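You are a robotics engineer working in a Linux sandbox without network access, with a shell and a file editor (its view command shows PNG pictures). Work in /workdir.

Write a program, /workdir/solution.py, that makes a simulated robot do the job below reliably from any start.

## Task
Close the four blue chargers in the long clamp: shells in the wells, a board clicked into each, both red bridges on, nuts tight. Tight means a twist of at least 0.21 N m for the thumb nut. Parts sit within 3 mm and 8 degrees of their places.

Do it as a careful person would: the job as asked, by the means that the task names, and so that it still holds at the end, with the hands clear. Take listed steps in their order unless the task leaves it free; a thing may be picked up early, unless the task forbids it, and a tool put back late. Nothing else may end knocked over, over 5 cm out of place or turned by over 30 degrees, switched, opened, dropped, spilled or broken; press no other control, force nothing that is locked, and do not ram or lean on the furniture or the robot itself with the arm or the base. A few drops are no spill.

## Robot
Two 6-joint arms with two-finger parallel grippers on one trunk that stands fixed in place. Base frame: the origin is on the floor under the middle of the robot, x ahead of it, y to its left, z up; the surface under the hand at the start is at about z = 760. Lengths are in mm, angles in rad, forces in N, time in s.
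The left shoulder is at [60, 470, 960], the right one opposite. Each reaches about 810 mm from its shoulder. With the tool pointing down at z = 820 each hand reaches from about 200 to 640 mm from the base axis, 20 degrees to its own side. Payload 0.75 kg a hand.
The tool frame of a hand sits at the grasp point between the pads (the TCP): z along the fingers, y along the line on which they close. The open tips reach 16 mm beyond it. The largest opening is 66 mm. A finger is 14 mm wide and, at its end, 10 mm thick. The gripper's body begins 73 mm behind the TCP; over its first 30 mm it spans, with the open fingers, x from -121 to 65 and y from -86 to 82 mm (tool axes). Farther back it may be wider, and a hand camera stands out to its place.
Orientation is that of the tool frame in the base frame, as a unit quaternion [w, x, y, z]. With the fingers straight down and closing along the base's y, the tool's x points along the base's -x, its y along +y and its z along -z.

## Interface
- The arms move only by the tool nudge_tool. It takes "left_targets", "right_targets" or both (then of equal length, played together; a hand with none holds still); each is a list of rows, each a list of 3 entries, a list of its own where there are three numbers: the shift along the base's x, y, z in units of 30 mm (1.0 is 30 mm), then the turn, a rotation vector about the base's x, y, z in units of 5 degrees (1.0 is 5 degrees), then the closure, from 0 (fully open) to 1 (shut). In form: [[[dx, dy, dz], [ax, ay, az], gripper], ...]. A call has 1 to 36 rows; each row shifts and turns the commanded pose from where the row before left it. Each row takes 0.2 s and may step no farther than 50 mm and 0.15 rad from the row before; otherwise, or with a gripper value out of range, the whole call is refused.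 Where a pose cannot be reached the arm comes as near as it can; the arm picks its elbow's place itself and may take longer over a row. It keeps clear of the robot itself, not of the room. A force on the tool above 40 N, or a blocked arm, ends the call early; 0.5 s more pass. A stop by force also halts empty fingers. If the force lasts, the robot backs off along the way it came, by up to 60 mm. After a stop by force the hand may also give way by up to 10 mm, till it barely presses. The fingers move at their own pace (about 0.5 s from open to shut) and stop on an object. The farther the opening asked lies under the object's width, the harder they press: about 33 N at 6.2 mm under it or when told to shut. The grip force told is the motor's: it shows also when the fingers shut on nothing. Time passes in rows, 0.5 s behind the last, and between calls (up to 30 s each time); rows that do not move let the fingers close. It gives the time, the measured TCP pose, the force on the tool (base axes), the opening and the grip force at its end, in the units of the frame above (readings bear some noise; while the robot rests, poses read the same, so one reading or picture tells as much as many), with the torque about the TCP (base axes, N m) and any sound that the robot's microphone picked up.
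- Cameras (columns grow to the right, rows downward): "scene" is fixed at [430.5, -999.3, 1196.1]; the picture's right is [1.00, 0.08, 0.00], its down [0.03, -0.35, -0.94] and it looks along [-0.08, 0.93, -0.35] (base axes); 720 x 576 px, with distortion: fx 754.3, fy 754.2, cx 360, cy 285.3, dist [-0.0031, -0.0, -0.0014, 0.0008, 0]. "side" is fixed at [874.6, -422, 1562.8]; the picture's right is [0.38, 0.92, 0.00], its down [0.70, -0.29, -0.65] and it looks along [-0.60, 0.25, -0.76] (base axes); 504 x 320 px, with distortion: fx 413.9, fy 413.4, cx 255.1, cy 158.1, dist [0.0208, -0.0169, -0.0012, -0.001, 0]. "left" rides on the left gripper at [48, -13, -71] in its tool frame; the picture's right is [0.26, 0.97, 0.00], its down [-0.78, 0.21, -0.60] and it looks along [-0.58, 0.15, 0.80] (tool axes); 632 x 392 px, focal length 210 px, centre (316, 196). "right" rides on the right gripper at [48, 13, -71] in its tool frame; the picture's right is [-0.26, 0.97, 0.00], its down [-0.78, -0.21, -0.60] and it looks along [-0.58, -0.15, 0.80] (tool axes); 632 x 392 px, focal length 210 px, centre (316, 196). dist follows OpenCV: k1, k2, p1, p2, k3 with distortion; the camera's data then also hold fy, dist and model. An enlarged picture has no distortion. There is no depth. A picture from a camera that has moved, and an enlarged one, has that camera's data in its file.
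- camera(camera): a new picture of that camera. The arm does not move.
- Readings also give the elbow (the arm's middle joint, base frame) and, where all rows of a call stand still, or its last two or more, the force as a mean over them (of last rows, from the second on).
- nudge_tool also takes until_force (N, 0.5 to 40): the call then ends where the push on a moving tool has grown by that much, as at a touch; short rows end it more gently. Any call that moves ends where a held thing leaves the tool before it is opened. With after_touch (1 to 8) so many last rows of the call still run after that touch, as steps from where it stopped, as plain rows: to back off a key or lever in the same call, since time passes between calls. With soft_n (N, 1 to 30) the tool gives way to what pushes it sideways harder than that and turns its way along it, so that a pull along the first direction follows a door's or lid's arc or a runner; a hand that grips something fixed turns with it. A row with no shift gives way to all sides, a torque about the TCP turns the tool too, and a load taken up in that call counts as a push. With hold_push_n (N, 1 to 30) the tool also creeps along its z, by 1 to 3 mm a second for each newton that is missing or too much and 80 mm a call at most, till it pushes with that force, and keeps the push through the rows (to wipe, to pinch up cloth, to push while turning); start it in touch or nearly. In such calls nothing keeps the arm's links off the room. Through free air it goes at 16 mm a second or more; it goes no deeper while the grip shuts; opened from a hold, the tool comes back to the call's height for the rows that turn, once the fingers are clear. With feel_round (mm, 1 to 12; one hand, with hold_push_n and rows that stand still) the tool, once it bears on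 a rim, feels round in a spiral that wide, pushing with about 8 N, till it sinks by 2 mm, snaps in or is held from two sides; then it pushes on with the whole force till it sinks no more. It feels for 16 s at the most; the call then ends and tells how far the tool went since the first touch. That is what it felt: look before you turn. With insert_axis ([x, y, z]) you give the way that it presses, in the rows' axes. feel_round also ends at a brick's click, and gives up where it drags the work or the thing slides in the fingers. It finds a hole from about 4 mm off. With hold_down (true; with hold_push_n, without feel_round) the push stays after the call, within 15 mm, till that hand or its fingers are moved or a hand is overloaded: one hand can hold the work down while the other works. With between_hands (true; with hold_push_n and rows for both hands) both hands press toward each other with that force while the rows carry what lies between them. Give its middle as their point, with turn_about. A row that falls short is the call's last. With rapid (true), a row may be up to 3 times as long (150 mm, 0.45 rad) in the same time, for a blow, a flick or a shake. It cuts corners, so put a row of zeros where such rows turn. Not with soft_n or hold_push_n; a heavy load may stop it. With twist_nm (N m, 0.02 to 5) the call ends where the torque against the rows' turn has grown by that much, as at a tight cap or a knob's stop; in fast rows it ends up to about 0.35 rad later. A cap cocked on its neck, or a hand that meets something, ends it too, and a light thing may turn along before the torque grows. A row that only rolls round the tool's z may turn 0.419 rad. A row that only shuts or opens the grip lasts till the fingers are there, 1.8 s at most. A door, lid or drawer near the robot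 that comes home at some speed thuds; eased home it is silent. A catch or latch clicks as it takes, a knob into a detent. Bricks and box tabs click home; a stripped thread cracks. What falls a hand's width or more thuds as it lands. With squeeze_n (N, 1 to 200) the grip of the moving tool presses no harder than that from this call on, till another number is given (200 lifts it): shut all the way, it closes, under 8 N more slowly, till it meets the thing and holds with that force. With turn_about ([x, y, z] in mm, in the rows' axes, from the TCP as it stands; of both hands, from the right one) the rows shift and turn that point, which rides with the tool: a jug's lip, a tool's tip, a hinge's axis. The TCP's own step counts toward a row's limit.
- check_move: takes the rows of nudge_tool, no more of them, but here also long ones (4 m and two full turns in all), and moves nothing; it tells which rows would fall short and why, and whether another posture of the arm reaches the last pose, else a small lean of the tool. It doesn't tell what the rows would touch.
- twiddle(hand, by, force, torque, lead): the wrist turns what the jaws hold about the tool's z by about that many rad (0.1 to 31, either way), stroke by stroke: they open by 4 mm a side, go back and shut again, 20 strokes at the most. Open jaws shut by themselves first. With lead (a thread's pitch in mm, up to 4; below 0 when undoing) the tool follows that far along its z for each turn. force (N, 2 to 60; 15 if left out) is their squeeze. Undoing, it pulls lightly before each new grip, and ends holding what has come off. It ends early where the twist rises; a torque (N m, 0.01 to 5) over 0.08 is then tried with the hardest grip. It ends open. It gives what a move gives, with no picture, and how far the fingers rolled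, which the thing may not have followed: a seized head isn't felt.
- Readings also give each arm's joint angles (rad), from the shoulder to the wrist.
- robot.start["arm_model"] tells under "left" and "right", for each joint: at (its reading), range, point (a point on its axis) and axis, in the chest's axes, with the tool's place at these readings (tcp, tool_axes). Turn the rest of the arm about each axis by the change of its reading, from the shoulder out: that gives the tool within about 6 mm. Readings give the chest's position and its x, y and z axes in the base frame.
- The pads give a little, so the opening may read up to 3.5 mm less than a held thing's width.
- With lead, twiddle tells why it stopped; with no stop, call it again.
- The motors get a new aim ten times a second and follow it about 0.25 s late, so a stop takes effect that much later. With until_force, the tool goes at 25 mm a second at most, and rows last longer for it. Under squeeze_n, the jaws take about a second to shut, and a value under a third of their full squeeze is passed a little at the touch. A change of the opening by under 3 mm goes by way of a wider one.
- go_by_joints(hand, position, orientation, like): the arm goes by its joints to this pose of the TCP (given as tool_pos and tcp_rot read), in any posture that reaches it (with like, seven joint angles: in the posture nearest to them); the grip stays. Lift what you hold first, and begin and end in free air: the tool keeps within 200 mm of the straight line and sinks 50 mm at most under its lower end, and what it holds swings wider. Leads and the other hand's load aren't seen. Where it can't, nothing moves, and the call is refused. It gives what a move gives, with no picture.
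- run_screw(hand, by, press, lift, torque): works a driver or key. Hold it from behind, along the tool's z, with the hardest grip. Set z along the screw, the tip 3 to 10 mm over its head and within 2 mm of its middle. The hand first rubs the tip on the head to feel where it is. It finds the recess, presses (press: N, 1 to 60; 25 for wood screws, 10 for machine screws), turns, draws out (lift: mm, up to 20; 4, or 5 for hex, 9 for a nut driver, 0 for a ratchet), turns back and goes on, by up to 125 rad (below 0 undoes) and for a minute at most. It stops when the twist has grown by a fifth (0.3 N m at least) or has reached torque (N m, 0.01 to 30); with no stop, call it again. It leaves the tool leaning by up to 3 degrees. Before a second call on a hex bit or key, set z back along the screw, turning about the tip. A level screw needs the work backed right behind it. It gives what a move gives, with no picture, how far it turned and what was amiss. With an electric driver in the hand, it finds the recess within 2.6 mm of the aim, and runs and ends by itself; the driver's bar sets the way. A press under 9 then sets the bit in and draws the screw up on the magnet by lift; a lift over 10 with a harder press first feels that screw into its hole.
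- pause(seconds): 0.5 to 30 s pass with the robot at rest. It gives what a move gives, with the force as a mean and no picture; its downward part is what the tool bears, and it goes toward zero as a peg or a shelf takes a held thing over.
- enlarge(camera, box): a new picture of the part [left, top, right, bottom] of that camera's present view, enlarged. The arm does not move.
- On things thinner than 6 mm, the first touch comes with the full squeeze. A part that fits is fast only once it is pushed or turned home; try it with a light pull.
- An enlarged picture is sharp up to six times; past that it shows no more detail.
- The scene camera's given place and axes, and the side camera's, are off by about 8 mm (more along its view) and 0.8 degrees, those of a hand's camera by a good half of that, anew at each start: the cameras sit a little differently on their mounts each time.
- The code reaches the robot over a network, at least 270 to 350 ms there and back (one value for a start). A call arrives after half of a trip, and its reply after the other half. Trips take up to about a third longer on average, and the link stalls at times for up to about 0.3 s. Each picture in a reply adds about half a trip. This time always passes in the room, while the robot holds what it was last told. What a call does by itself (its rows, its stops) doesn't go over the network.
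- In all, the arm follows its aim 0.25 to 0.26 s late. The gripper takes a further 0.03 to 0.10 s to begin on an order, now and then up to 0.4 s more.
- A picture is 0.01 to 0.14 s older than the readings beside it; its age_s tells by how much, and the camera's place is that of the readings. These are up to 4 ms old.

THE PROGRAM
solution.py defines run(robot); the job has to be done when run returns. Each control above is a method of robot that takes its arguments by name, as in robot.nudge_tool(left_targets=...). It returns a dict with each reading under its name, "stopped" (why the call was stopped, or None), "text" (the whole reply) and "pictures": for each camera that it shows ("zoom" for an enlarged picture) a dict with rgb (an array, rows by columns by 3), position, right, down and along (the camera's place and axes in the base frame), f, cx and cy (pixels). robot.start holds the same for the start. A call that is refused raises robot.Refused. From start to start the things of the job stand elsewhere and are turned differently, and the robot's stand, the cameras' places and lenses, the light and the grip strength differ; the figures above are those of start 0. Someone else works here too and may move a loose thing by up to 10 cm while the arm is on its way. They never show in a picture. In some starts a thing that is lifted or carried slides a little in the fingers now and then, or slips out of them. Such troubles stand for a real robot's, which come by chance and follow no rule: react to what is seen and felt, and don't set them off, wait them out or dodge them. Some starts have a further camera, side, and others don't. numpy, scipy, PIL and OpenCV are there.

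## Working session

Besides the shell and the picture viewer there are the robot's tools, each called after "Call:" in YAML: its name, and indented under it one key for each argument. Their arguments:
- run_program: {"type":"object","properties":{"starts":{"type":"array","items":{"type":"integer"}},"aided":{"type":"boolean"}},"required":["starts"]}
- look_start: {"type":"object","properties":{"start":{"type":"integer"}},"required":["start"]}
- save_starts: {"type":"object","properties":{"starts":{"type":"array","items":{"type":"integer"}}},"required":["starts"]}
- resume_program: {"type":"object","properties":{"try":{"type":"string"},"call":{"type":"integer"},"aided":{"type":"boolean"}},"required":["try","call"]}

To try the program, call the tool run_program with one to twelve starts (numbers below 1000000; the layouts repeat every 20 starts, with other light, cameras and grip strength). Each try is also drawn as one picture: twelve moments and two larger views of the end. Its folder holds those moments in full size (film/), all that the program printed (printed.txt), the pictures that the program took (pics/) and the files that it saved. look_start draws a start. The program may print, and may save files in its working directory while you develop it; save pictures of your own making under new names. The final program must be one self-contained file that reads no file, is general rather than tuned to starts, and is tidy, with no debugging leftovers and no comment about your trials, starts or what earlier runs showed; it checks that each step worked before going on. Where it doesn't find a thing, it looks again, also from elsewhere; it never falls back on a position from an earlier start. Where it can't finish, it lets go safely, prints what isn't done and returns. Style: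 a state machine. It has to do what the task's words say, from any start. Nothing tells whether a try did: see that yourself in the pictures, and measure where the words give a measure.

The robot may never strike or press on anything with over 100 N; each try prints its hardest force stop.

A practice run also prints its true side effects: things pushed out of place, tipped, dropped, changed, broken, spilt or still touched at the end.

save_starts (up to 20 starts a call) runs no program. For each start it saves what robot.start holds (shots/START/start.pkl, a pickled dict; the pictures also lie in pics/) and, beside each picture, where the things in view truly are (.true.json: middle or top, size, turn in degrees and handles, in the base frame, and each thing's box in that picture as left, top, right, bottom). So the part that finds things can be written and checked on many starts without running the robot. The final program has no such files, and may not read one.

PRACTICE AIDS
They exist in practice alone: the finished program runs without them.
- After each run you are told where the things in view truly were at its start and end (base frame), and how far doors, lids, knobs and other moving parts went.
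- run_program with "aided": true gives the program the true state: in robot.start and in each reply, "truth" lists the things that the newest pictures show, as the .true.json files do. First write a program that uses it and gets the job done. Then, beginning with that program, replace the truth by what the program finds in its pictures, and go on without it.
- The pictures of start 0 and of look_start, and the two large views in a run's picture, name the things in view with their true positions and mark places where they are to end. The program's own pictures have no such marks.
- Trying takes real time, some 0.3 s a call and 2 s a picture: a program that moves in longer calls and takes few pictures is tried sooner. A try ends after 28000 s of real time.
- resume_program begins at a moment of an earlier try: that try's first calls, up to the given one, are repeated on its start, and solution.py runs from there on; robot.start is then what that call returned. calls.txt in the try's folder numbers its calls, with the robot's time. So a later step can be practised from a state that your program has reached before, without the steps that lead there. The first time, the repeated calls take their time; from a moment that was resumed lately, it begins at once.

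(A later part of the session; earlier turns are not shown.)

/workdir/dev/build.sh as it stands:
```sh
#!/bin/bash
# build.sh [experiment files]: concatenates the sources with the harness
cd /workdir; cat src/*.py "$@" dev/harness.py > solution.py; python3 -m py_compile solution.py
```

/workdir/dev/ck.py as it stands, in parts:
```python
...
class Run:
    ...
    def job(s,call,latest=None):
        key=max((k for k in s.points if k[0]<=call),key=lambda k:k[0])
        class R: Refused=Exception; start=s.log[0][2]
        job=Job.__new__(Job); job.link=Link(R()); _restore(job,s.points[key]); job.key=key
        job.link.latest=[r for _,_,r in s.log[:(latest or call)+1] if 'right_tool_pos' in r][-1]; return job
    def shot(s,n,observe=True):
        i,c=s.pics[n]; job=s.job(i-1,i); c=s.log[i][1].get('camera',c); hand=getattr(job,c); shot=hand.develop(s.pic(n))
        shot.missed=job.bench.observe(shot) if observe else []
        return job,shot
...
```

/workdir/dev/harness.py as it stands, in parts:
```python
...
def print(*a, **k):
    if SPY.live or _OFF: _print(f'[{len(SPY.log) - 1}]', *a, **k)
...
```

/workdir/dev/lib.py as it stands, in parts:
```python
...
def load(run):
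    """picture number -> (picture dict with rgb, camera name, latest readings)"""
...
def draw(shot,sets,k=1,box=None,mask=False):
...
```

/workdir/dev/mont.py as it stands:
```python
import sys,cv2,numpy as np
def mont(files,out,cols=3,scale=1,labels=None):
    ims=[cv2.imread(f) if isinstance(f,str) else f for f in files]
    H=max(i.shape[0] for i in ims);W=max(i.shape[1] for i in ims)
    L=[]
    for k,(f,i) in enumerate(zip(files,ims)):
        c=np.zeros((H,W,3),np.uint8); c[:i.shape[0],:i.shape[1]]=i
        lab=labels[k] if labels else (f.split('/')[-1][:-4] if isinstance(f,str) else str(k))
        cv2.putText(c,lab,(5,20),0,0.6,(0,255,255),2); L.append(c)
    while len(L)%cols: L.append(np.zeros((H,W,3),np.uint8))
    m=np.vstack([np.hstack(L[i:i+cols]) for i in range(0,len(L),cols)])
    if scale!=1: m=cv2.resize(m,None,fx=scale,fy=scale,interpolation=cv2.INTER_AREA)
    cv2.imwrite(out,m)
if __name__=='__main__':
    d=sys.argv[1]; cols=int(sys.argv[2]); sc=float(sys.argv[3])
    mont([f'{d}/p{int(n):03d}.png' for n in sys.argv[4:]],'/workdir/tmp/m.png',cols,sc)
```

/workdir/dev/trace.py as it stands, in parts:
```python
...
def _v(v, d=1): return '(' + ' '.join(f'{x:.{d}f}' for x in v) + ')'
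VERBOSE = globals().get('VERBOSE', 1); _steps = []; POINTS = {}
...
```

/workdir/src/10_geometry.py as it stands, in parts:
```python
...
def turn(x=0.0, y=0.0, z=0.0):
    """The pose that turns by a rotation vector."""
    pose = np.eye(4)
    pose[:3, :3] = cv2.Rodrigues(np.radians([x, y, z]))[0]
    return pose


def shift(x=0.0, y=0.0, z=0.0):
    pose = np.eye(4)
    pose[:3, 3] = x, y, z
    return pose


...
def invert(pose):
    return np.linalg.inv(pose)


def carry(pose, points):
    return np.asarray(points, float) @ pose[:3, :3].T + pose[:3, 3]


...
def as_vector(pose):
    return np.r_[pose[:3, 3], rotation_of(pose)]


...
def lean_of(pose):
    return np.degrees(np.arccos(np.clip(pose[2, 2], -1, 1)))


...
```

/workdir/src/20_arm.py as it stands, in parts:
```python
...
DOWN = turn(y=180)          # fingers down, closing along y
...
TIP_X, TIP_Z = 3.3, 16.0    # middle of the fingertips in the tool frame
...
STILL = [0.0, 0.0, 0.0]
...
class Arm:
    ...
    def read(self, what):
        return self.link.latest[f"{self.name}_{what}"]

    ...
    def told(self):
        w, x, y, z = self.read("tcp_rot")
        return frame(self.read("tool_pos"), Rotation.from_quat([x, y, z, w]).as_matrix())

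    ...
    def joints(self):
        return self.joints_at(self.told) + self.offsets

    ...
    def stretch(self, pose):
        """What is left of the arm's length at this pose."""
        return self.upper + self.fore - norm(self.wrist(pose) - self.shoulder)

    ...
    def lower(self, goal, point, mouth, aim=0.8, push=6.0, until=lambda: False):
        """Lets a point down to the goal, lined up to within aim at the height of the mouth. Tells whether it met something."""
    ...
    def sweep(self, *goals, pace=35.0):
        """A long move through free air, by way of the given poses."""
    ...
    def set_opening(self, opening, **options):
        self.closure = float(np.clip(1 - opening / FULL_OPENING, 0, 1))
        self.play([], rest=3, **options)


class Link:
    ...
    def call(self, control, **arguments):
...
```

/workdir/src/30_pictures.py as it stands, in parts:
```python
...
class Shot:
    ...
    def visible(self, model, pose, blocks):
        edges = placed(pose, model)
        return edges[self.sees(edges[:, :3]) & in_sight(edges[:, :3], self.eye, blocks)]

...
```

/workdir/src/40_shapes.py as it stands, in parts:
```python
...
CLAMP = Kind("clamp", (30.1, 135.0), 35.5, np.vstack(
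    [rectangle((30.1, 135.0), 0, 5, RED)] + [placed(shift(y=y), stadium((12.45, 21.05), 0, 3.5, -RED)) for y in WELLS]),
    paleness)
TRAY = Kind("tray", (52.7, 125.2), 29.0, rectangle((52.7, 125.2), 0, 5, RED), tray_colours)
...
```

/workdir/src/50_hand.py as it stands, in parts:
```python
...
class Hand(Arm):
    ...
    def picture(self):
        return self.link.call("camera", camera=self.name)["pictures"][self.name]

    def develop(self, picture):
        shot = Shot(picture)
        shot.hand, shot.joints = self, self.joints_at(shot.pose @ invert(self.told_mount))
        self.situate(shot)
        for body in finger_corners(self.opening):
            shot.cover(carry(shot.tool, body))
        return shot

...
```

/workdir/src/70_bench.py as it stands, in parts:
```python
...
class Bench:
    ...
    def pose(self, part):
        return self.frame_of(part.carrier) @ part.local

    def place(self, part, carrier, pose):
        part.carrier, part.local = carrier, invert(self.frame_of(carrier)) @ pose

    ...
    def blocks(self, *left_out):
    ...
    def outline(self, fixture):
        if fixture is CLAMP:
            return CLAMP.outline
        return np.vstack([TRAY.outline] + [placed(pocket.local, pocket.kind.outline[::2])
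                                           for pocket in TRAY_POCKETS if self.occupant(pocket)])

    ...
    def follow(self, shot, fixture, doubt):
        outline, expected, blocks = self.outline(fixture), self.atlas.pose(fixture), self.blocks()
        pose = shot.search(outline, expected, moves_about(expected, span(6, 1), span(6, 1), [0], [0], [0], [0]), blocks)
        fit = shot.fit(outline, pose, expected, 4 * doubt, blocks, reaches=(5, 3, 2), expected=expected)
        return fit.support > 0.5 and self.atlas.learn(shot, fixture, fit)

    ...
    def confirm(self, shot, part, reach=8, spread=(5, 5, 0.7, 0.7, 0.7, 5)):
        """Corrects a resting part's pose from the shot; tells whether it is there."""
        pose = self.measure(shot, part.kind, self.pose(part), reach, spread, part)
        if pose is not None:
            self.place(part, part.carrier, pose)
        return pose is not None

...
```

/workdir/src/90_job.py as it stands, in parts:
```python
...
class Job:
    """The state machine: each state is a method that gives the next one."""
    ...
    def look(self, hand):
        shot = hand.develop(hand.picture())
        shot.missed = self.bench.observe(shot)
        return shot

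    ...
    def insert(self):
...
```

```bash
cd /workdir && cat > dev/v7.py <<'E'
exec(open('/workdir/dev/ck.py').read())
ims=[]
for run,n in (('019_start12',19),('019_start12',20),('019_start8',38),('019_start8',39),('019_start5',9),('019_start5',32)):
    r=Run(run); job,shot=r.shot(n,False); b=job.bench
    sets=[shot.visible(b.outline(f),b.atlas.pose(f),b.blocks()) for f in (TRAY,CLAMP)]
    doubt=b.atlas.doubt(shot,TRAY); print(run,n,shot.hand.name,'doubt',np.sqrt(np.diag(doubt)),len(sets[0]),b.follow(shot,TRAY,doubt),f'{shot.last.support:.2f}',as_vector(invert(b.atlas.pose(TRAY))@shot.last.pose),np.degrees(shot.hand.offsets))
    ims.append(draw(shot,sets,1.25))
mont(ims,'/workdir/tmp/m.png',2)
E
python3 dev/v7.py
```

```text
[0] 019_start12 19 left doubt [4.73 6.77 5.47 0.77 0.86 1.16] 99 True 0.87 [ 5.39  0.54 -0.66  0.04 -0.06  1.2 ] [0.18 0.01 0.22 0.43 0.07 0.42]
[0] 019_start12 20 left doubt [4.7  6.93 5.41 0.78 0.91 1.28] 90 True 0.95 [ 2.17  2.21 -3.21  0.79  0.06  0.57] [-0.01 -0.15  0.26  0.86 -0.35  0.98]
[0] 019_start8 38 left doubt [4.82 3.69 5.24 0.53 0.6  1.06] 63 False 0.40 [-1.46 -1.05  1.25 -0.06 -0.1  -1.23] [ 1.33  0.65 -0.04 -2.31 -2.46  1.43]
[0] 019_start8 39 left doubt [4.78 3.65 5.22 0.52 0.6  1.06] 75 True 0.61 [-0.77 -1.58 -1.18 -0.1  -0.2  -0.14] [ 1.15  0.57  0.01 -2.2  -2.27  1.36]
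[0] 019_start5 9 right doubt [13.39  9.78  3.67  0.43  0.63  1.6 ] 135 False 0.25 [ 2.51 -8.54  4.2   0.2  -0.83 -0.62] [-0.01 -0.09  0.41 -0.43  2.21  0.1 ]
[0] 019_start5 32 right doubt [2.61 1.7  2.63 0.26 0.37 0.4 ] 0 False 0.00 [0. 0. 0. 0. 0. 0.] [-0.54  0.33 -0.4  -0.2   2.75  0.21]
```

View /workdir/tmp/m.png

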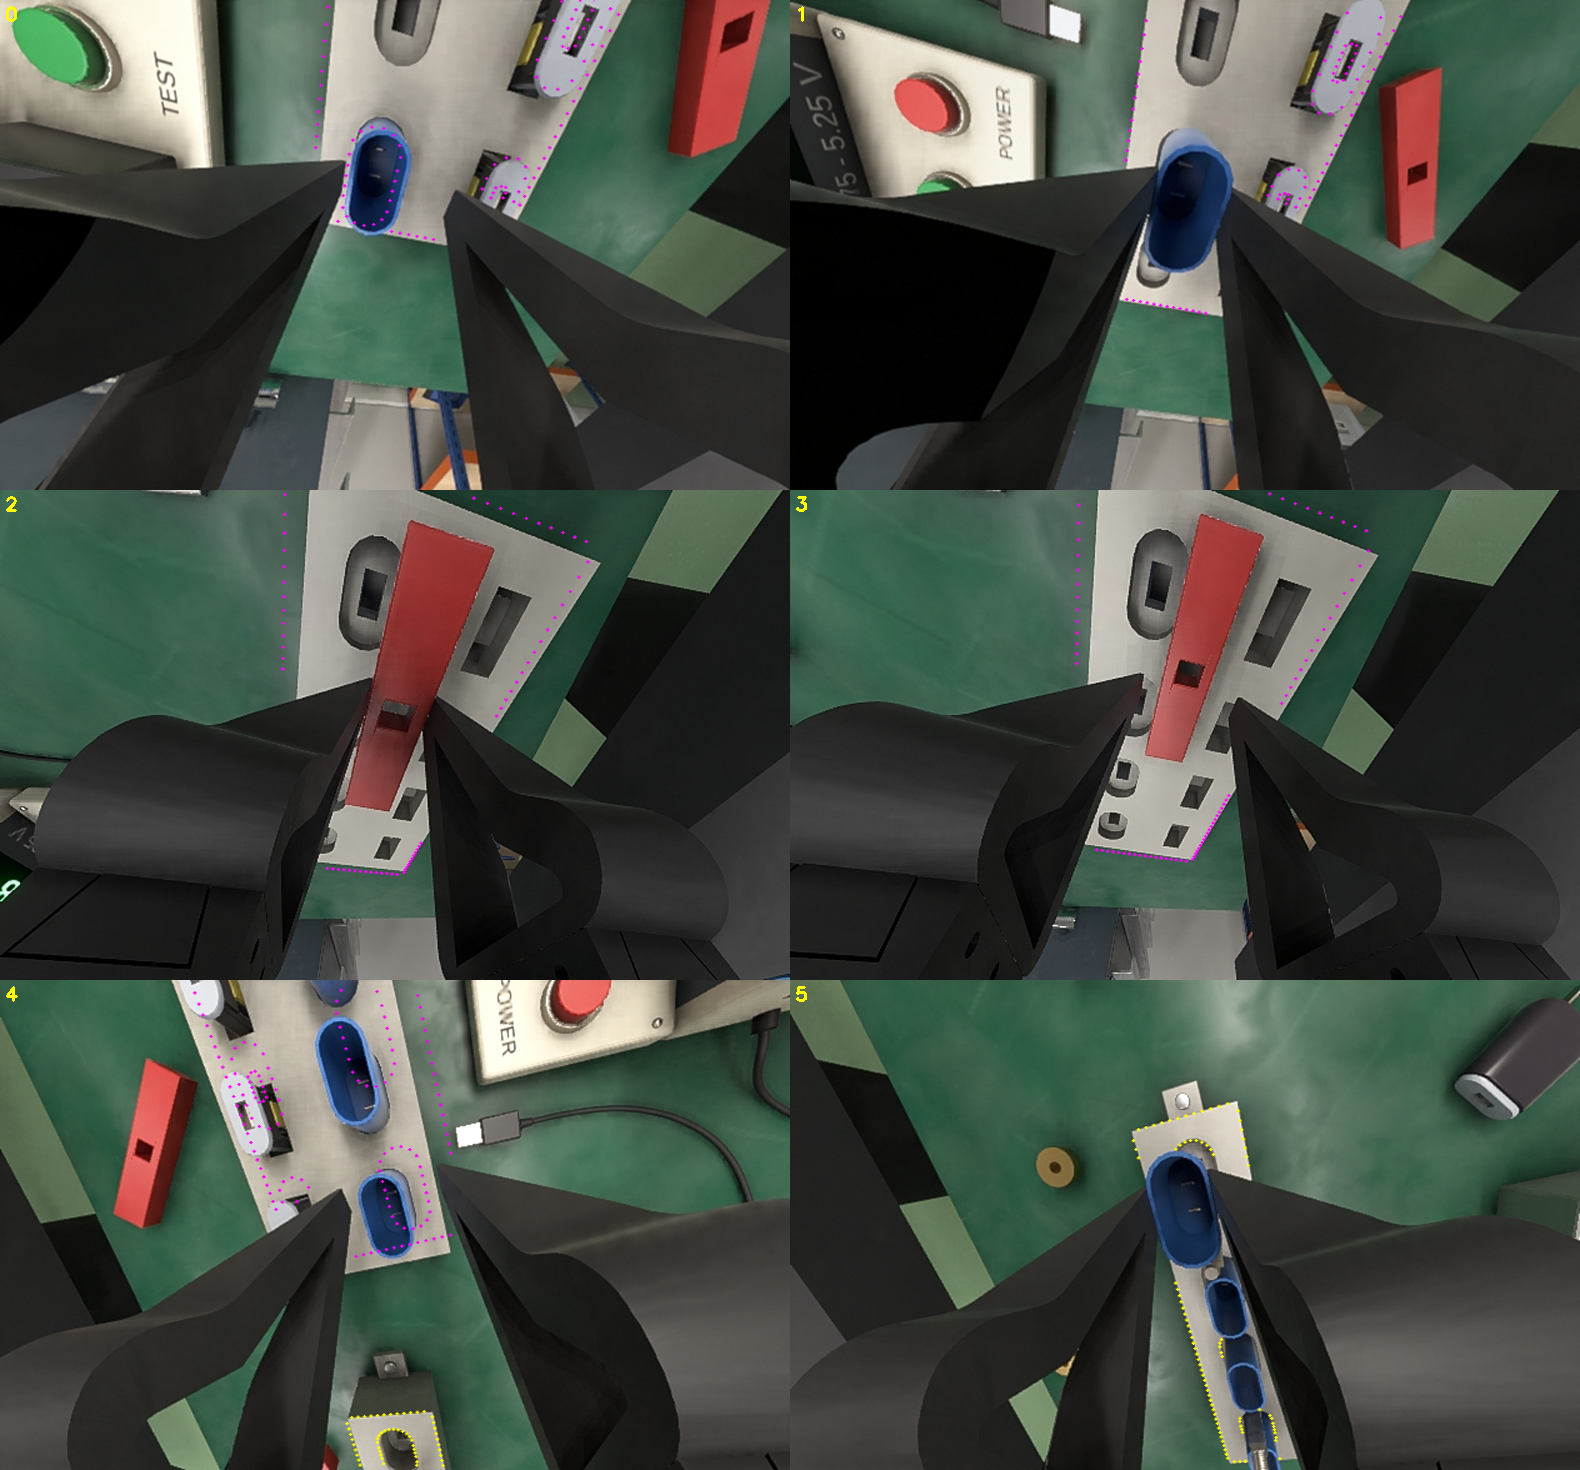

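```bash
cd /workdir && cat > dev/v8.py <<'E'
exec(open('/workdir/dev/ck.py').read())
r=Run(sys.argv[1]); h=sys.argv[2]; a,b=int(sys.argv[3]),int(sys.argv[4])
job=r.job(a); hand=getattr(job,h)
for i in range(a,b):
    n,k,x=r.log[i]
    if n!='nudge_tool': print(i,n); continue
    job.link.latest=x; rows=k.get(h+'_targets')
    if rows: print(i,len(rows),'cmd',_v(np.sum([q[0] for q in rows],0)*30),_v(np.sum([q[1] for q in rows],0)*5),'pos',x[h+'_tool_pos'],'q',_v(np.array(x[h+'_joint angles'])[[0,1,3,4,5,6]]*1000,0),'st',_v([hand.stretch(hand.told),hand.stretch(hand.pose)]),'F',x[h+'_contact_force'],x['stopped'] or '', [l for l in x['text'].split('\n') if 'short' in l or 'reach' in l])
E
python3 dev/v8.py 019_start12 left 143 176
```

```text
[0] 143 3 cmd (-0.0 0.7 -3.0) (0.1 0.1 -0.1) pos [471.6, 83.7, 821.3] q (723 834 1070 94 1145 2281) st (57.4 57.5) F [-7.3, 6.3, 0.8]  []
[0] 144 3 cmd (0.0 0.0 0.0) (0.0 0.0 0.0) pos [471.3, 84.0, 821.1] q (723 836 1068 94 1150 2281) st (57.0 57.1) F [-8.8, 5.7, -0.9]  []
[0] 145 3 cmd (5.8 -4.7 31.5) (-1.6 -1.8 0.2) pos [473.1, 82.0, 825.8] q (723 834 1052 96 1161 2281) st (54.6 54.7) F [1.4, -1.0, -4.4]  []
[0] 146 3 cmd (-1.1 1.6 8.0) (0.3 0.0 0.0) pos [472.0, 83.1, 834.4] q (723 826 1040 96 1192 2283) st (53.4 53.6) F [2.4, -1.7, -3.6]  []
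[0] 147 3 cmd (-0.6 0.8 8.0) (0.0 -0.1 0.1) pos [473.2, 82.4, 843.5] q (723 815 1026 93 1210 2288) st (51.7 51.8) F [8.3, -7.6, -1.2]  []
[0] 148 11 cmd (-3.9 -60.4 -1.8) (1.3 1.2 -1.9) pos [472.2, 19.1, 868.3] q (806 1045 501 73 1487 2375) st (7.3 7.3) F [0.0, 0.2, 1.8]  []
[0] 149 camera
[0] 150 3 cmd (1.6 2.1 -8.2) (0.4 0.4 0.2) pos [471.5, 20.2, 856.7] q (806 1063 504 73 1482 2370) st (7.2 7.3) F [-9.7, 10.4, 0.0]  []
[0] 151 3 cmd (1.2 0.8 -4.4) (0.1 0.1 0.4) pos [473.6, 22.3, 849.7] q (801 1065 524 73 1461 2367) st (8.4 8.5) F [1.6, -2.8, 1.7]  []
[0] 152 3 cmd (-1.4 -1.6 -3.0) (0.1 -0.0 0.1) pos [474.1, 21.9, 849.3] q (801 1065 525 73 1457 2370) st (8.3 8.3) F [0.7, -0.2, 2.5]  []
[0] 153 3 cmd (-1.0 -0.9 -3.0) (0.1 0.0 -0.1) pos [473.1, 21.2, 845.2] q (803 1065 538 72 1445 2370) st (9.0 9.1) F [4.2, -3.1, 2.0]  []
[0] 154 3 cmd (-0.3 -0.4 -3.0) (-0.0 0.2 -0.1) pos [472.7, 20.7, 844.1] q (805 1079 515 72 1461 2372) st (7.5 7.6) F [-1.4, 3.0, 2.5]  []
[0] 155 3 cmd (-1.6 2.5 -7.4) (0.5 0.6 -0.1) pos [472.5, 20.9, 844.0] q (805 1065 543 72 1442 2372) st (9.4 9.5) F [-8.2, 9.2, 4.0]  []
[0] 156 3 cmd (0.3 0.2 -3.0) (0.1 0.0 -0.0) pos [472.5, 20.9, 844.0] q (805 1066 541 72 1442 2372) st (9.4 9.5) F [-7.1, 6.5, 6.1]  []
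[0] 157 3 cmd (0.3 0.1 -3.0) (0.1 0.0 -0.0) pos [472.7, 21.0, 843.8] q (805 1058 559 73 1428 2372) st (10.2 10.2) F [6.4, -6.0, 15.1]  []
[0] 158 3 cmd (3.9 -3.9 33.2) (-1.7 -1.7 0.2) pos [474.8, 18.8, 861.3] q (805 1063 490 73 1478 2372) st (6.9 6.9) F [-9.4, 9.8, -0.7]  []
[0] 159 2 cmd (-3.4 3.8 9.4) (0.9 0.8 0.4) pos [471.0, 22.7, 865.4] q (805 1063 475 73 1522 2379) st (6.0 6.0) F [-2.7, 2.3, -0.5]  []
[0] 160 camera
[0] 161 3 cmd (-2.8 2.6 -33.9) (1.8 1.7 -0.2) pos [469.2, 25.9, 844.0] q (803 1082 508 73 1497 2377) st (7.7 7.7) F [1.0, -1.7, 4.7]  []
[0] 162 3 cmd (2.1 -4.2 0.2) (-0.9 -1.0 -0.3) pos [472.2, 21.7, 844.0] q (805 1082 506 72 1473 2377) st (7.4 7.4) F [-9.7, 10.7, 2.8]  []
[0] 163 3 cmd (0.4 -0.9 0.0) (-0.2 -0.2 -0.1) pos [472.5, 21.2, 843.8] q (805 1073 525 72 1456 2375) st (8.4 8.5) F [6.6, -6.5, 12.7]  []
[0] 164 3 cmd (3.6 -3.7 31.0) (-1.6 -1.5 0.2) pos [474.4, 17.1, 862.4] q (806 1077 459 70 1497 2379) st (5.3 5.4) F [4.3, -4.3, 1.4]  []
[0] 165 2 cmd (-2.7 9.2 6.1) (1.3 1.2 0.6) pos [468.5, 24.7, 851.0] q (806 1077 494 70 1513 2381) st (7.0 7.1) F [9.6, -10.9, -1.0]  []
[0] 166 camera
[0] 167 2 cmd (2.8 -6.1 -7.6) (-0.6 0.1 -0.1) pos [474.0, 18.4, 866.5] q (806 1121 356 72 1574 2388) st (2.7 2.7) F [-8.7, 7.4, -0.9]  []
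[0] 168 3 cmd (0.6 -1.7 10.5) (-1.0 -1.2 -0.5) pos [472.3, 19.9, 852.5] q (805 1108 429 73 1527 2379) st (4.4 4.4) F [7.6, -8.5, -1.8]  []
[0] 169 3 cmd (0.1 -0.8 -3.1) (-0.1 -0.3 0.0) pos [472.8, 19.5, 850.5] q (805 1091 469 73 1494 2379) st (5.7 5.7) F [11.6, -12.4, -0.9]  []
[0] 170 3 cmd (-1.8 1.2 -16.9) (1.0 0.8 -0.1) pos [472.3, 20.1, 844.1] q (805 1084 506 73 1466 2379) st (7.4 7.4) F [5.3, -4.6, 0.4]  []
[0] 171 3 cmd (0.2 -1.1 0.1) (-0.2 -0.3 -0.2) pos [473.5, 19.4, 848.2] q (806 1084 492 68 1473 2377) st (6.6 6.7) F [-4.1, 4.7, -2.4]  []
[0] 172 3 cmd (-1.8 0.6 -11.6) (0.5 0.7 0.0) pos [473.8, 19.3, 843.9] q (805 1082 506 72 1459 2372) st (7.4 7.4) F [-2.7, 6.1, 1.8]  []
[0] 173 3 cmd (-1.1 -0.4 -0.0) (0.1 0.1 0.2) pos [473.1, 19.2, 846.3] q (805 1089 487 75 1477 2374) st (6.7 6.7) F [-8.9, 10.0, -1.0]  []
[0] 174 3 cmd (0.4 -0.3 -3.0) (0.1 -0.2 0.1) pos [472.3, 17.9, 844.0] q (808 1091 492 72 1468 2382) st (6.6 6.7) F [7.8, -7.6, 9.1]  []
[0] 175 3 cmd (2.7 -2.8 23.6) (-1.1 -1.1 0.0) pos [473.5, 16.9, 857.2] q (808 1091 449 70 1503 2384) st (5.1 5.1) F [-4.8, 5.0, -2.1]  []
```

```bash
cd /workdir && tail -3 runs/019_start8/calls.txt | cut -c1-200 && cat > dev/x1.py <<'E'
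RESUME=('019_start8',534,'tighten'); VERBOSE=2
def _say(job,r):
    h=job.right; C=job.bench.atlas.pose(CLAMP)@shift(y=65)
    print('   tool',_v(carry(invert(C),h.pose[:3,3])),'lean',round(lean_of(h.pose@DOWN),1),'q6',round(h.joints[5],2),'w',h.opening,'F',h.force,'T',h.read('ft_torque'),'t',r.get('t'),'|',r.get('stopped'),'|',[l for l in r['text'].split('\n') if not l.startswith(('left','right_','chest','t:'))],[k for k in r if not k.startswith(('left','right','chest'))])
def tighten(self):
    h=self.right; _say(self,self.link.latest)
    for by,tq in ((3.0,0.3),(6.3,0.3),(12,0.3),(12,0.3),(6,0.3)):
        r=self.link.call('twiddle',hand='right',by=by,force=15,torque=tq,lead=1.25); _say(self,r)
        shot=h.develop(h.picture())
        if 'tight' in r['text'] or 'twist' in r['text']: break
    return None
Job.tighten=tighten
E
dev/build.sh dev/x1.py dev/trace.py
```

```text
532 870.8 s nudge_tool
533 872.2 s nudge_tool
534 873.7 s nudge_tool
```

Call:
resume_program:
  try: "019_start8"
  call: 534

```text
start 8: the program ran to its end; ended at 1130 s after 10 calls; force stops 0; side effects: none; picture: runs/020_start8/film.png
truly, at the start (base frame, mm): blue shell middle [364.0, 72.0, 793.0], turned -102.0 degrees; blue shell middle [352.0, 13.0, 793.0], turned -102.0 degrees; blue shell middle [340.0, -46.0, 793.0], turned -102.0 degrees; blue shell middle [328.0, -105.0, 793.0], turned -102.0 degrees; red bridge middle [365.0, 189.0, 767.0], turned -24.0 degrees; red bridge middle [501.0, -126.0, 767.0], turned 83.0 degrees; tested board middle [312.0, 82.0, 791.0], turned -101.0 degrees; tested board middle [300.0, 24.0, 791.0], turned -102.0 degrees; tested board middle [287.0, -35.0, 791.0], turned -102.0 degrees; tested board middle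 [275.0, -94.0, 791.0], turned -102.0 degrees; thumb nut middle [293.0, -226.0, 768.0], turned 105.0 degrees; thumb nut middle [322.0, -390.0, 768.0], turned 15.0 degrees; grey kit tray middle [320.0, -11.0, 774.0], turned -102.0 degrees; tester power button middle [544.0, 75.0, 787.0], slid to -0.0 (shut 0.0, open 3.0); test button middle [544.0, 122.0, 787.0], slid to -0.0 (shut 0.0, open 3.0); usb test plug middle [503.0, 25.0, 764.0], turned -90.0 degrees
truly, at the end (base frame, mm): blue shell middle [410.0, -178.0, 792.0], turned -90.0 degrees; blue shell middle [410.0, -383.0, 792.0], turned -90.0 degrees; blue shell middle [410.0, -310.0, 792.0], turned -90.0 degrees; blue shell middle [410.0, -253.0, 792.0], turned -90.0 degrees; red bridge middle [411.0, -344.0, 832.0], turned -90.0 degrees; red bridge middle [410.0, -214.0, 831.0], turned 90.0 degrees; tested board middle [319.0, 86.0, 791.0], turned -103.0 degrees; tested board middle [410.0, -383.0, 804.0], turned -86.0 degrees; tested board middle [410.0, -310.0, 804.0], turned -90.0 degrees; tested board middle [410.0, -253.0, 804.0], turned -89.0 degrees; thumb nut middle [410.0, -215.0, 848.0], turned -180.0 degrees; thumb nut middle [322.0, -390.0, 768.0], turned 15.0 degrees; fitted charger board middle [591.0, -166.0, 770.0], turned -50.0 degrees; charger middle [600.0, -158.0, 770.0], turned -50.0 degrees; fitted charger board middle [567.0, -64.0, 770.0], turned -105.0 degrees; charger middle [578.0, -67.0, 770.0], turned -105.0 degrees
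truly, parts that move: tester power button slides from 0 (shut) to 3 (open) mm: -0 at the start, -0 to -0 on the way, -0 at the end; test button slides from 0 (shut) to 3 (open) mm: -0 at the start, -0 to -0 on the way, -0 at the end
[534]  > tighten
[534]    tool (-0.5 1.0 72.7) lean 0.4 q6 2.2 w 26.3 F [-0.1  0.6 12.3] T [-0.13, 0.27, -0.01] t 873.7 | None | ["right joints allow a turn about the tool's z of: [0.873, -5.236]"] ['stopped', 'text', 't', 'pictures']
[535]    tool (0.0 -0.7 72.8) lean 0.4 q6 2.03 w 62.6 F [-1.49 -1.25 -0.43] T [0.17, -0.14, -0.03] t 903.5 | None | ['fingers rolled: 3.002', 'strokes: 4'] ['stopped', 'text', 't', 'fingers rolled', 'strokes', 'pictures']
[537]    tool (-1.1 -0.2 70.2) lean 0.5 q6 2.05 w 62.6 F [-2.19 -1.43 -0.97] T [-0.16, 0.16, 0.04] t 940.1 | None | ['fingers rolled: 6.301', 'strokes: 3'] ['stopped', 'text', 't', 'fingers rolled', 'strokes', 'pictures']
[539]    tool (0.1 -0.1 70.8) lean 0.4 q6 2.71 w 42.0 F [ 0.18  0.09 -0.88] T [0.11, -0.1, -0.01] t 1002.2 | None | ['fingers rolled: 8.029', 'strokes: 7'] ['stopped', 'text', 't', 'fingers rolled', 'strokes', 'pictures']
[541]    tool (-0.1 0.7 72.6) lean 0.5 q6 2.75 w 41.6 F [-1.66 -1.63  0.33] T [-0.14, 0.14, 0.01] t 1069.9 | None | ['fingers rolled: 7.086', 'strokes: 8'] ['stopped', 'text', 't', 'fingers rolled', 'strokes', 'pictures']
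[543]    tool (-0.1 0.2 71.7) lean 1.0 q6 2.46 w 65.8 F [-4.78 -2.78 -1.5 ] T [0.07, -0.2, -0.04] t 1129.1 | None | ['fingers rolled: 6.004', 'strokes: 5'] ['stopped', 'text', 't', 'fingers rolled', 'strokes', 'pictures']
real time 229 calls 544 pics 49
```

```bash
cd /workdir; python3 - <<'E'
import pickle
log=pickle.load(open('runs/020_start8/log.pkl','rb'))
for i in (535,539,541,543):
    n,k,r=log[i]; print(i,k); print('\n'.join(l for l in r['text'].split('\n') if not l.startswith(('left','chest')))); print({k:v for k,v in r.items() if not k.startswith(('left','chest','text','right'))})
E
cat > dev/v1.py <<'E'
import sys; sys.path.insert(0,'/workdir/dev')
from mont import *
ims=[]
run=sys.argv[1]
for n in sys.argv[2:]:
    im=cv2.imread(f'/workdir/runs/{run}/p{int(n):03d}.png')[60:240,220:440]
    ims.append(cv2.resize(im,None,fx=2.3,fy=2.3,interpolation=cv2.INTER_CUBIC))
mont(ims,'/workdir/tmp/m.png',3,labels=sys.argv[2:])
E
python3 dev/v1.py 020_start8 45 46 47 48 49
```

```text
535 {'hand': 'right', 'by': 3.0, 'force': 15, 'torque': 0.3, 'lead': 1.25}
t: 903.5
right_tool_pos: [409.6, -218.7, 869.1]
right_tcp_rot: [-0.013, 0.647, 0.762, -0.002]
right_contact_force: [-1.0, -1.6, -0.7]
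right_mean force: [-1.49, -1.25, -0.43]
right_ft_torque: [0.17, -0.14, -0.03]
right_width: 62.6
right_finger_force: 0.0
right_joint angles: [0.611, 0.394, 0.0, 1.681, 0.028, 1.077, 2.005]
right_elbow: [198.8, -372.4, 1213.0]
fingers rolled: 3.002
strokes: 4
{'stopped': None, 't': 903.5, 'fingers rolled': 3.002, 'strokes': 4, 'pictures': {}}
539 {'hand': 'right', 'by': 12, 'force': 15, 'torque': 0.3, 'lead': 1.25}
t: 1002.2
right_tool_pos: [409.7, -218.1, 867.1]
right_tcp_rot: [-0.01, 0.861, 0.508, -0.008]
right_contact_force: [-0.3, -0.3, -1.0]
right_mean force: [0.18, 0.09, -0.88]
right_ft_torque: [0.11, -0.1, -0.01]
right_width: 42.0
right_finger_force: 0.0
right_joint angles: [0.614, 0.401, 0.0, 1.679, 0.023, 1.075, 2.679]
right_elbow: [200.0, -371.7, 1213.1]
fingers rolled: 8.029
strokes: 7
{'stopped': None, 't': 1002.2, 'fingers rolled': 8.029, 'strokes': 7, 'pictures': {}}
541 {'hand': 'right', 'by': 12, 'force': 15, 'torque': 0.3, 'lead': 1.25}
t: 1069.9
right_tool_pos: [409.5, -217.3, 868.9]
right_tcp_rot: [-0.009, 0.87, 0.492, -0.011]
right_contact_force: [-1.5, -1.0, 1.0]
right_mean force: [-1.66, -1.63, 0.33]
right_ft_torque: [-0.14, 0.14, 0.01]
right_width: 41.6
right_finger_force: 0.1
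right_joint angles: [0.616, 0.401, 0.0, 1.67, 0.024, 1.089, 2.716]
right_elbow: [200.0, -371.7, 1213.1]
fingers rolled: 7.086
strokes: 8
{'stopped': None, 't': 1069.9, 'fingers rolled': 7.086, 'strokes': 8, 'pictures': {}}
543 {'hand': 'right', 'by': 6, 'force': 15, 'torque': 0.3, 'lead': 1.25}
t: 1129.1
right_tool_pos: [409.4, -217.8, 868.1]
right_tcp_rot: [-0.01, 0.792, 0.611, -0.015]
right_contact_force: [-4.2, -2.5, -1.4]
right_mean force: [-4.78, -2.78, -1.5]
right_ft_torque: [0.07, -0.2, -0.04]
right_width: 65.8
right_finger_force: 0.0
right_joint angles: [0.616, 0.41, 0.0, 1.66, 0.023, 1.103, 2.433]
right_elbow: [202.5, -368.3, 1211.4]
fingers rolled: 6.004
strokes: 5
{'stopped': None, 't': 1129.1, 'fingers rolled': 6.004, 'strokes': 5, 'pictures': {}}
```

View /workdir/tmp/m.png

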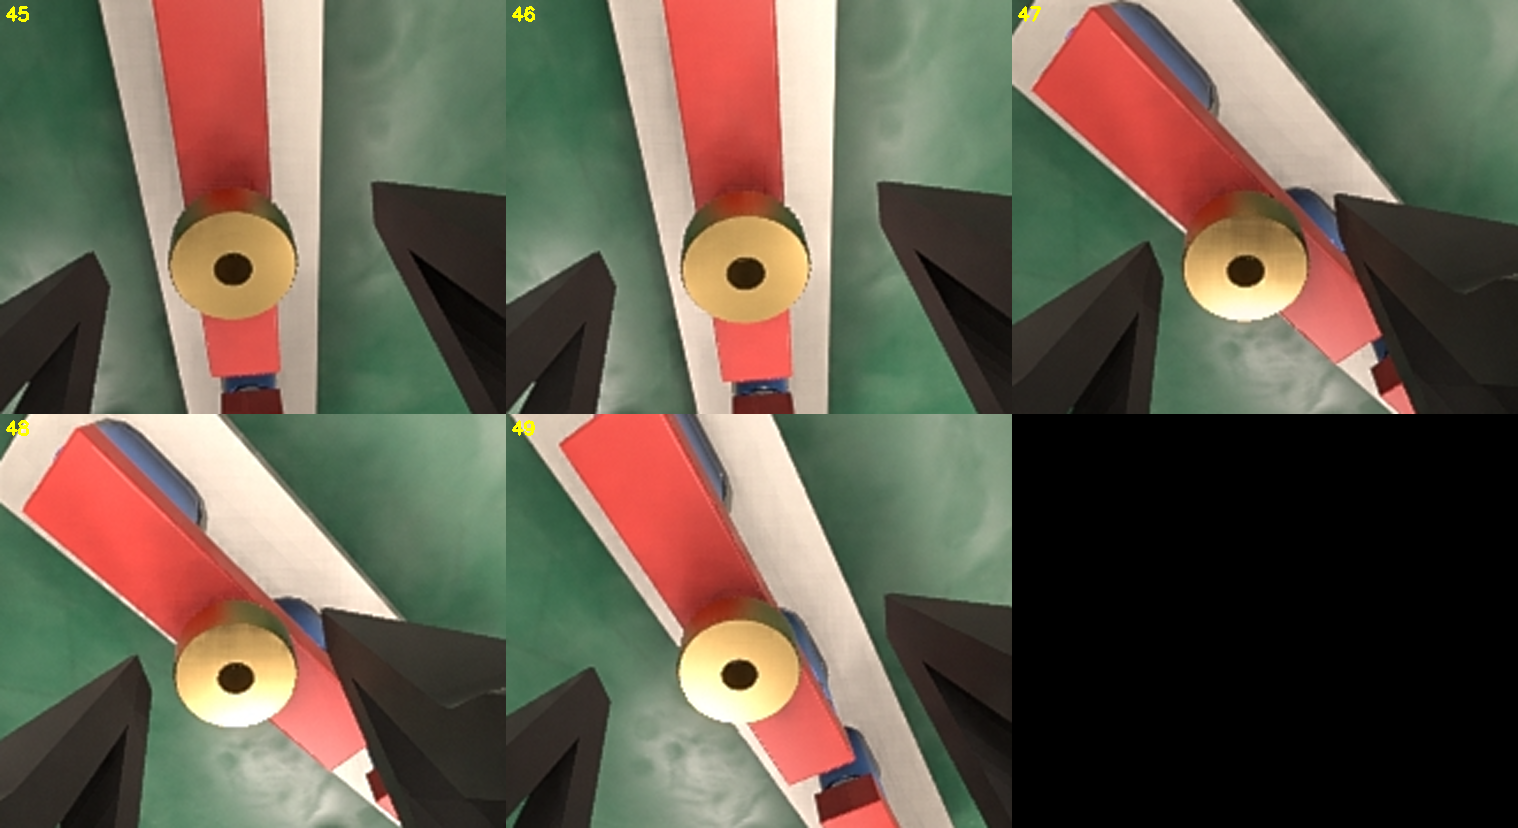

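```bash
cd /workdir && cat > dev/x1.py <<'E'
RESUME=('019_start8',534,'tighten'); VERBOSE=2
def _say(job,r):
    h=job.right; C=job.bench.atlas.pose(CLAMP)@shift(y=65)
    print('   tool',_v(carry(invert(C),h.pose[:3,3])),'lean',round(lean_of(h.pose@DOWN),1),'q6',round(h.joints[5],3),'w',h.opening,h.read('finger_force'),'F',h.force,'T',h.read('ft_torque'),'t',r.get('t'),'|',r.get('stopped'),'|',[l for l in r['text'].split('\n') if not l.startswith(('left','right','chest','t:'))])
def roll(h,by,n,rest=0,**k):
    z=h.told[:3,2]*np.degrees(by)/n/5
    return h.link.call('nudge_tool',right_targets=[[STILL,z.tolist(),h.closure]]*n+[[STILL,STILL,h.closure]]*rest,**k)
def tighten(self):
    h=self.right; _say(self,self.link.latest); nut=h.load; h.load=None
    C=lambda:self.bench.atlas.pose(CLAMP)@shift(y=65)
    self.bench.place(nut,CLAMP,C()@shift(z=66.5))
    r=self.link.call('twiddle',hand='right',by=6.3,force=15,torque=.3,lead=1.25); _say(self,r)
    for i in range(8):
        h.lead=np.zeros(6); h.set_opening(44)
        shot=self.look(h); self.bench.confirm(shot,nut,3,(1,1,3,1,1,.1))
        tips=shift(z=TIP_Z); goal=C()@shift(z=nut.local[2,3]-11)@turn(z=-90-70)@DOWN
        h.sweep(shift(z=6)@goal@invert(tips)); h.lower(goal,tips,3,aim=.8); _say(self,self.link.latest)
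        r=self.link.call('twiddle',hand='right',by=10,force=15,torque=.3,lead=1.25); _say(self,r)
        if r['stopped'] or len([k for k in r if not k.startswith(('left','right','chest'))])>6 or 'twist' in r['text']: break
    h.lead=np.zeros(6); h.set_opening(44)
    shot=self.look(h); self.bench.confirm(shot,nut,3,(1,1,3,1,1,.1))
    goal=C()@shift(z=nut.local[2,3]-11)@turn(z=-90+30)@DOWN
    h.sweep(shift(z=6)@goal@invert(tips)); h.lower(goal,tips,3,aim=.8)
    for by in (-.05,.05,.05): _say(self,roll(h,by,1,2))
    h.set_opening(0,squeeze_n=200); _say(self,self.link.latest)
    for i in range(14):
        _say(self,roll(h,.03,1,2))
        if abs(h.read('ft_torque')[2])>.45: break
    h.set_opening(44); _say(self,self.link.latest)
    return None
Job.tighten=tighten
E
dev/build.sh dev/x1.py dev/trace.py
```

```text
(no output)
```

Call:
resume_program:
  try: "019_start8"
  call: 534

```text
start 8: the program ran to its end; ended at 1228 s after 64 calls; force stops 0; side effects: none; picture: runs/021_start8/film.png
truly, at the start (base frame, mm): blue shell middle [364.0, 72.0, 793.0], turned -102.0 degrees; blue shell middle [352.0, 13.0, 793.0], turned -102.0 degrees; blue shell middle [340.0, -46.0, 793.0], turned -102.0 degrees; blue shell middle [328.0, -105.0, 793.0], turned -102.0 degrees; red bridge middle [365.0, 189.0, 767.0], turned -24.0 degrees; red bridge middle [501.0, -126.0, 767.0], turned 83.0 degrees; tested board middle [312.0, 82.0, 791.0], turned -101.0 degrees; tested board middle [300.0, 24.0, 791.0], turned -102.0 degrees; tested board middle [287.0, -35.0, 791.0], turned -102.0 degrees; tested board middle [275.0, -94.0, 791.0], turned -102.0 degrees; thumb nut middle [293.0, -226.0, 768.0], turned 105.0 degrees; thumb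 nut middle [322.0, -390.0, 768.0], turned 15.0 degrees; grey kit tray middle [320.0, -11.0, 774.0], turned -102.0 degrees; tester power button middle [544.0, 75.0, 787.0], slid to -0.0 (shut 0.0, open 3.0); test button middle [544.0, 122.0, 787.0], slid to -0.0 (shut 0.0, open 3.0); usb test plug middle [503.0, 25.0, 764.0], turned -90.0 degrees
truly, at the end (base frame, mm): blue shell middle [410.0, -178.0, 793.0], turned -90.0 degrees; blue shell middle [410.0, -383.0, 792.0], turned -90.0 degrees; blue shell middle [410.0, -310.0, 792.0], turned -90.0 degrees; blue shell middle [410.0, -253.0, 792.0], turned -90.0 degrees; red bridge middle [411.0, -344.0, 832.0], turned -90.0 degrees; red bridge middle [409.0, -215.0, 830.0], turned 89.0 degrees; tested board middle [319.0, 86.0, 791.0], turned -103.0 degrees; tested board middle [410.0, -383.0, 804.0], turned -86.0 degrees; thumb nut middle [410.0, -215.0, 846.0], turned -146.0 degrees; thumb nut middle [322.0, -390.0, 768.0], turned 15.0 degrees; fitted charger board middle [591.0, -166.0, 770.0], turned -50.0 degrees; charger middle [600.0, -158.0, 770.0], turned -50.0 degrees; fitted charger board middle [567.0, -64.0, 770.0], turned -105.0 degrees; charger middle [578.0, -67.0, 770.0], turned -105.0 degrees; grey kit tray middle [325.0, -8.0, 774.0], turned -103.0 degrees; closing jig middle [630.0, -280.0, 781.0], turned -90.0 degrees
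truly, parts that move: tester power button slides from 0 (shut) to 3 (open) mm: -0 at the start, -0 to -0 on the way, -0 at the end; test button slides from 0 (shut) to 3 (open) mm: -0 at the start, -0 to -0 on the way, -0 at the end
e s1.00/52 moved (-0.2 0.0 -1.2 -0.3 0.0 0.0) at (-0.2 64.1 58.6) 
[579]    lower n0 met=False
[580]    tool (-2.2 -1.3 63.5) lean 1.4 q6 1.611 w 44.6 0.0 F [ 1.32  1.28 -2.39] T [0.08, -0.19, 0.0] t 1200.7 | None | []
[581]    tool (-2.4 -1.3 63.8) lean 1.4 q6 1.645 w 44.6 0.0 F [ 3.14  2.79 -1.83] T [-0.04, -0.01, 0.01] t 1202.1 | None | []
[582]    tool (-2.5 -1.3 64.0) lean 1.5 q6 1.693 w 44.6 0.0 F [ 3.44  2.72 -1.87] T [-0.04, 0.01, 0.04] t 1203.6 | None | []
[583]    tool (0.0 -0.1 64.8) lean 0.9 q6 1.696 w 27.3 33.0 F [ 6.59  4.84 -2.56] T [-0.06, 0.03, 0.04] t 1205.3 | None | []
[584]    tool (0.1 -0.2 64.8) lean 0.8 q6 1.726 w 27.3 33.0 F [9.38 6.89 0.22] T [-0.1, 0.33, 0.04] t 1206.8 | None | []
[585]    tool (0.0 -0.1 64.9) lean 0.7 q6 1.755 w 27.3 32.6 F [ 6.68  5.14 -1.1 ] T [0.01, -0.09, 0.06] t 1208.2 | None | []
[586]    tool (-0.1 -0.1 64.9) lean 0.7 q6 1.786 w 27.3 32.6 F [ 3.69  3.34 -5.49] T [0.33, -0.33, 0.01] t 1209.7 | None | []
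[587]    tool (-0.1 -0.1 64.9) lean 0.8 q6 1.815 w 27.3 33.1 F [ 7.5   5.91 -3.29] T [-0.02, -0.1, 0.06] t 1211.1 | None | []
[588]    tool (-0.1 -0.1 64.9) lean 0.7 q6 1.848 w 27.3 33.3 F [ 4.96  4.31 -5.34] T [0.04, -0.04, 0.08] t 1212.6 | None | []
[589]    tool (-0.0 -0.2 64.9) lean 0.7 q6 1.878 w 27.3 33.2 F [ 7.47  5.74 -3.36] T [-0.06, 0.01, 0.09] t 1214.0 | None | []
[590]    tool (-0.0 -0.1 64.9) lean 0.7 q6 1.914 w 27.3 33.0 F [ 3.92  3.02 -4.55] T [0.28, -0.17, 0.06] t 1215.5 | None | []
[591]    tool (-0.0 -0.2 64.9) lean 0.7 q6 1.939 w 27.3 32.3 F [ 7.6   5.65 -2.57] T [-0.03, 0.02, 0.09] t 1216.9 | None | []
[592]    tool (-0.0 -0.1 64.9) lean 0.6 q6 1.974 w 27.3 32.7 F [ 3.79  2.81 -4.69] T [0.31, -0.26, 0.06] t 1218.4 | None | []
[593]    tool (-0.0 -0.2 64.9) lean 0.6 q6 1.999 w 27.3 32.8 F [ 6.9   5.5  -2.76] T [0.05, -0.15, 0.1] t 1219.9 | None | []
[594]    tool (-0.0 -0.2 64.8) lean 0.6 q6 2.033 w 27.3 32.9 F [ 6.11  4.48 -2.47] T [-0.06, 0.14, 0.11] t 1221.3 | None | []
[595]    tool (-0.1 -0.2 64.9) lean 0.6 q6 2.069 w 27.3 33.6 F [ 3.89  3.34 -5.72] T [0.28, -0.26, 0.05] t 1222.8 | None | []
[596]    tool (-0.1 -0.2 64.9) lean 0.7 q6 2.096 w 27.3 33.0 F [ 7.51  5.89 -3.25] T [0.0, 0.08, 0.05] t 1224.3 | None | []
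[597]    tool (-0.1 -0.1 64.9) lean 0.8 q6 2.131 w 27.3 33.4 F [ 7.45  5.02 -3.48] T [0.0, 0.1, 0.05] t 1225.8 | None | []
[598]    tool (0.3 -0.0 64.7) lean 0.5 q6 2.131 w 44.1 0.0 F [2.23 1.75 1.13] T [-0.13, 0.13, 0.02] t 1228.2 | None | []
real time 297 calls 598 pics 49
```

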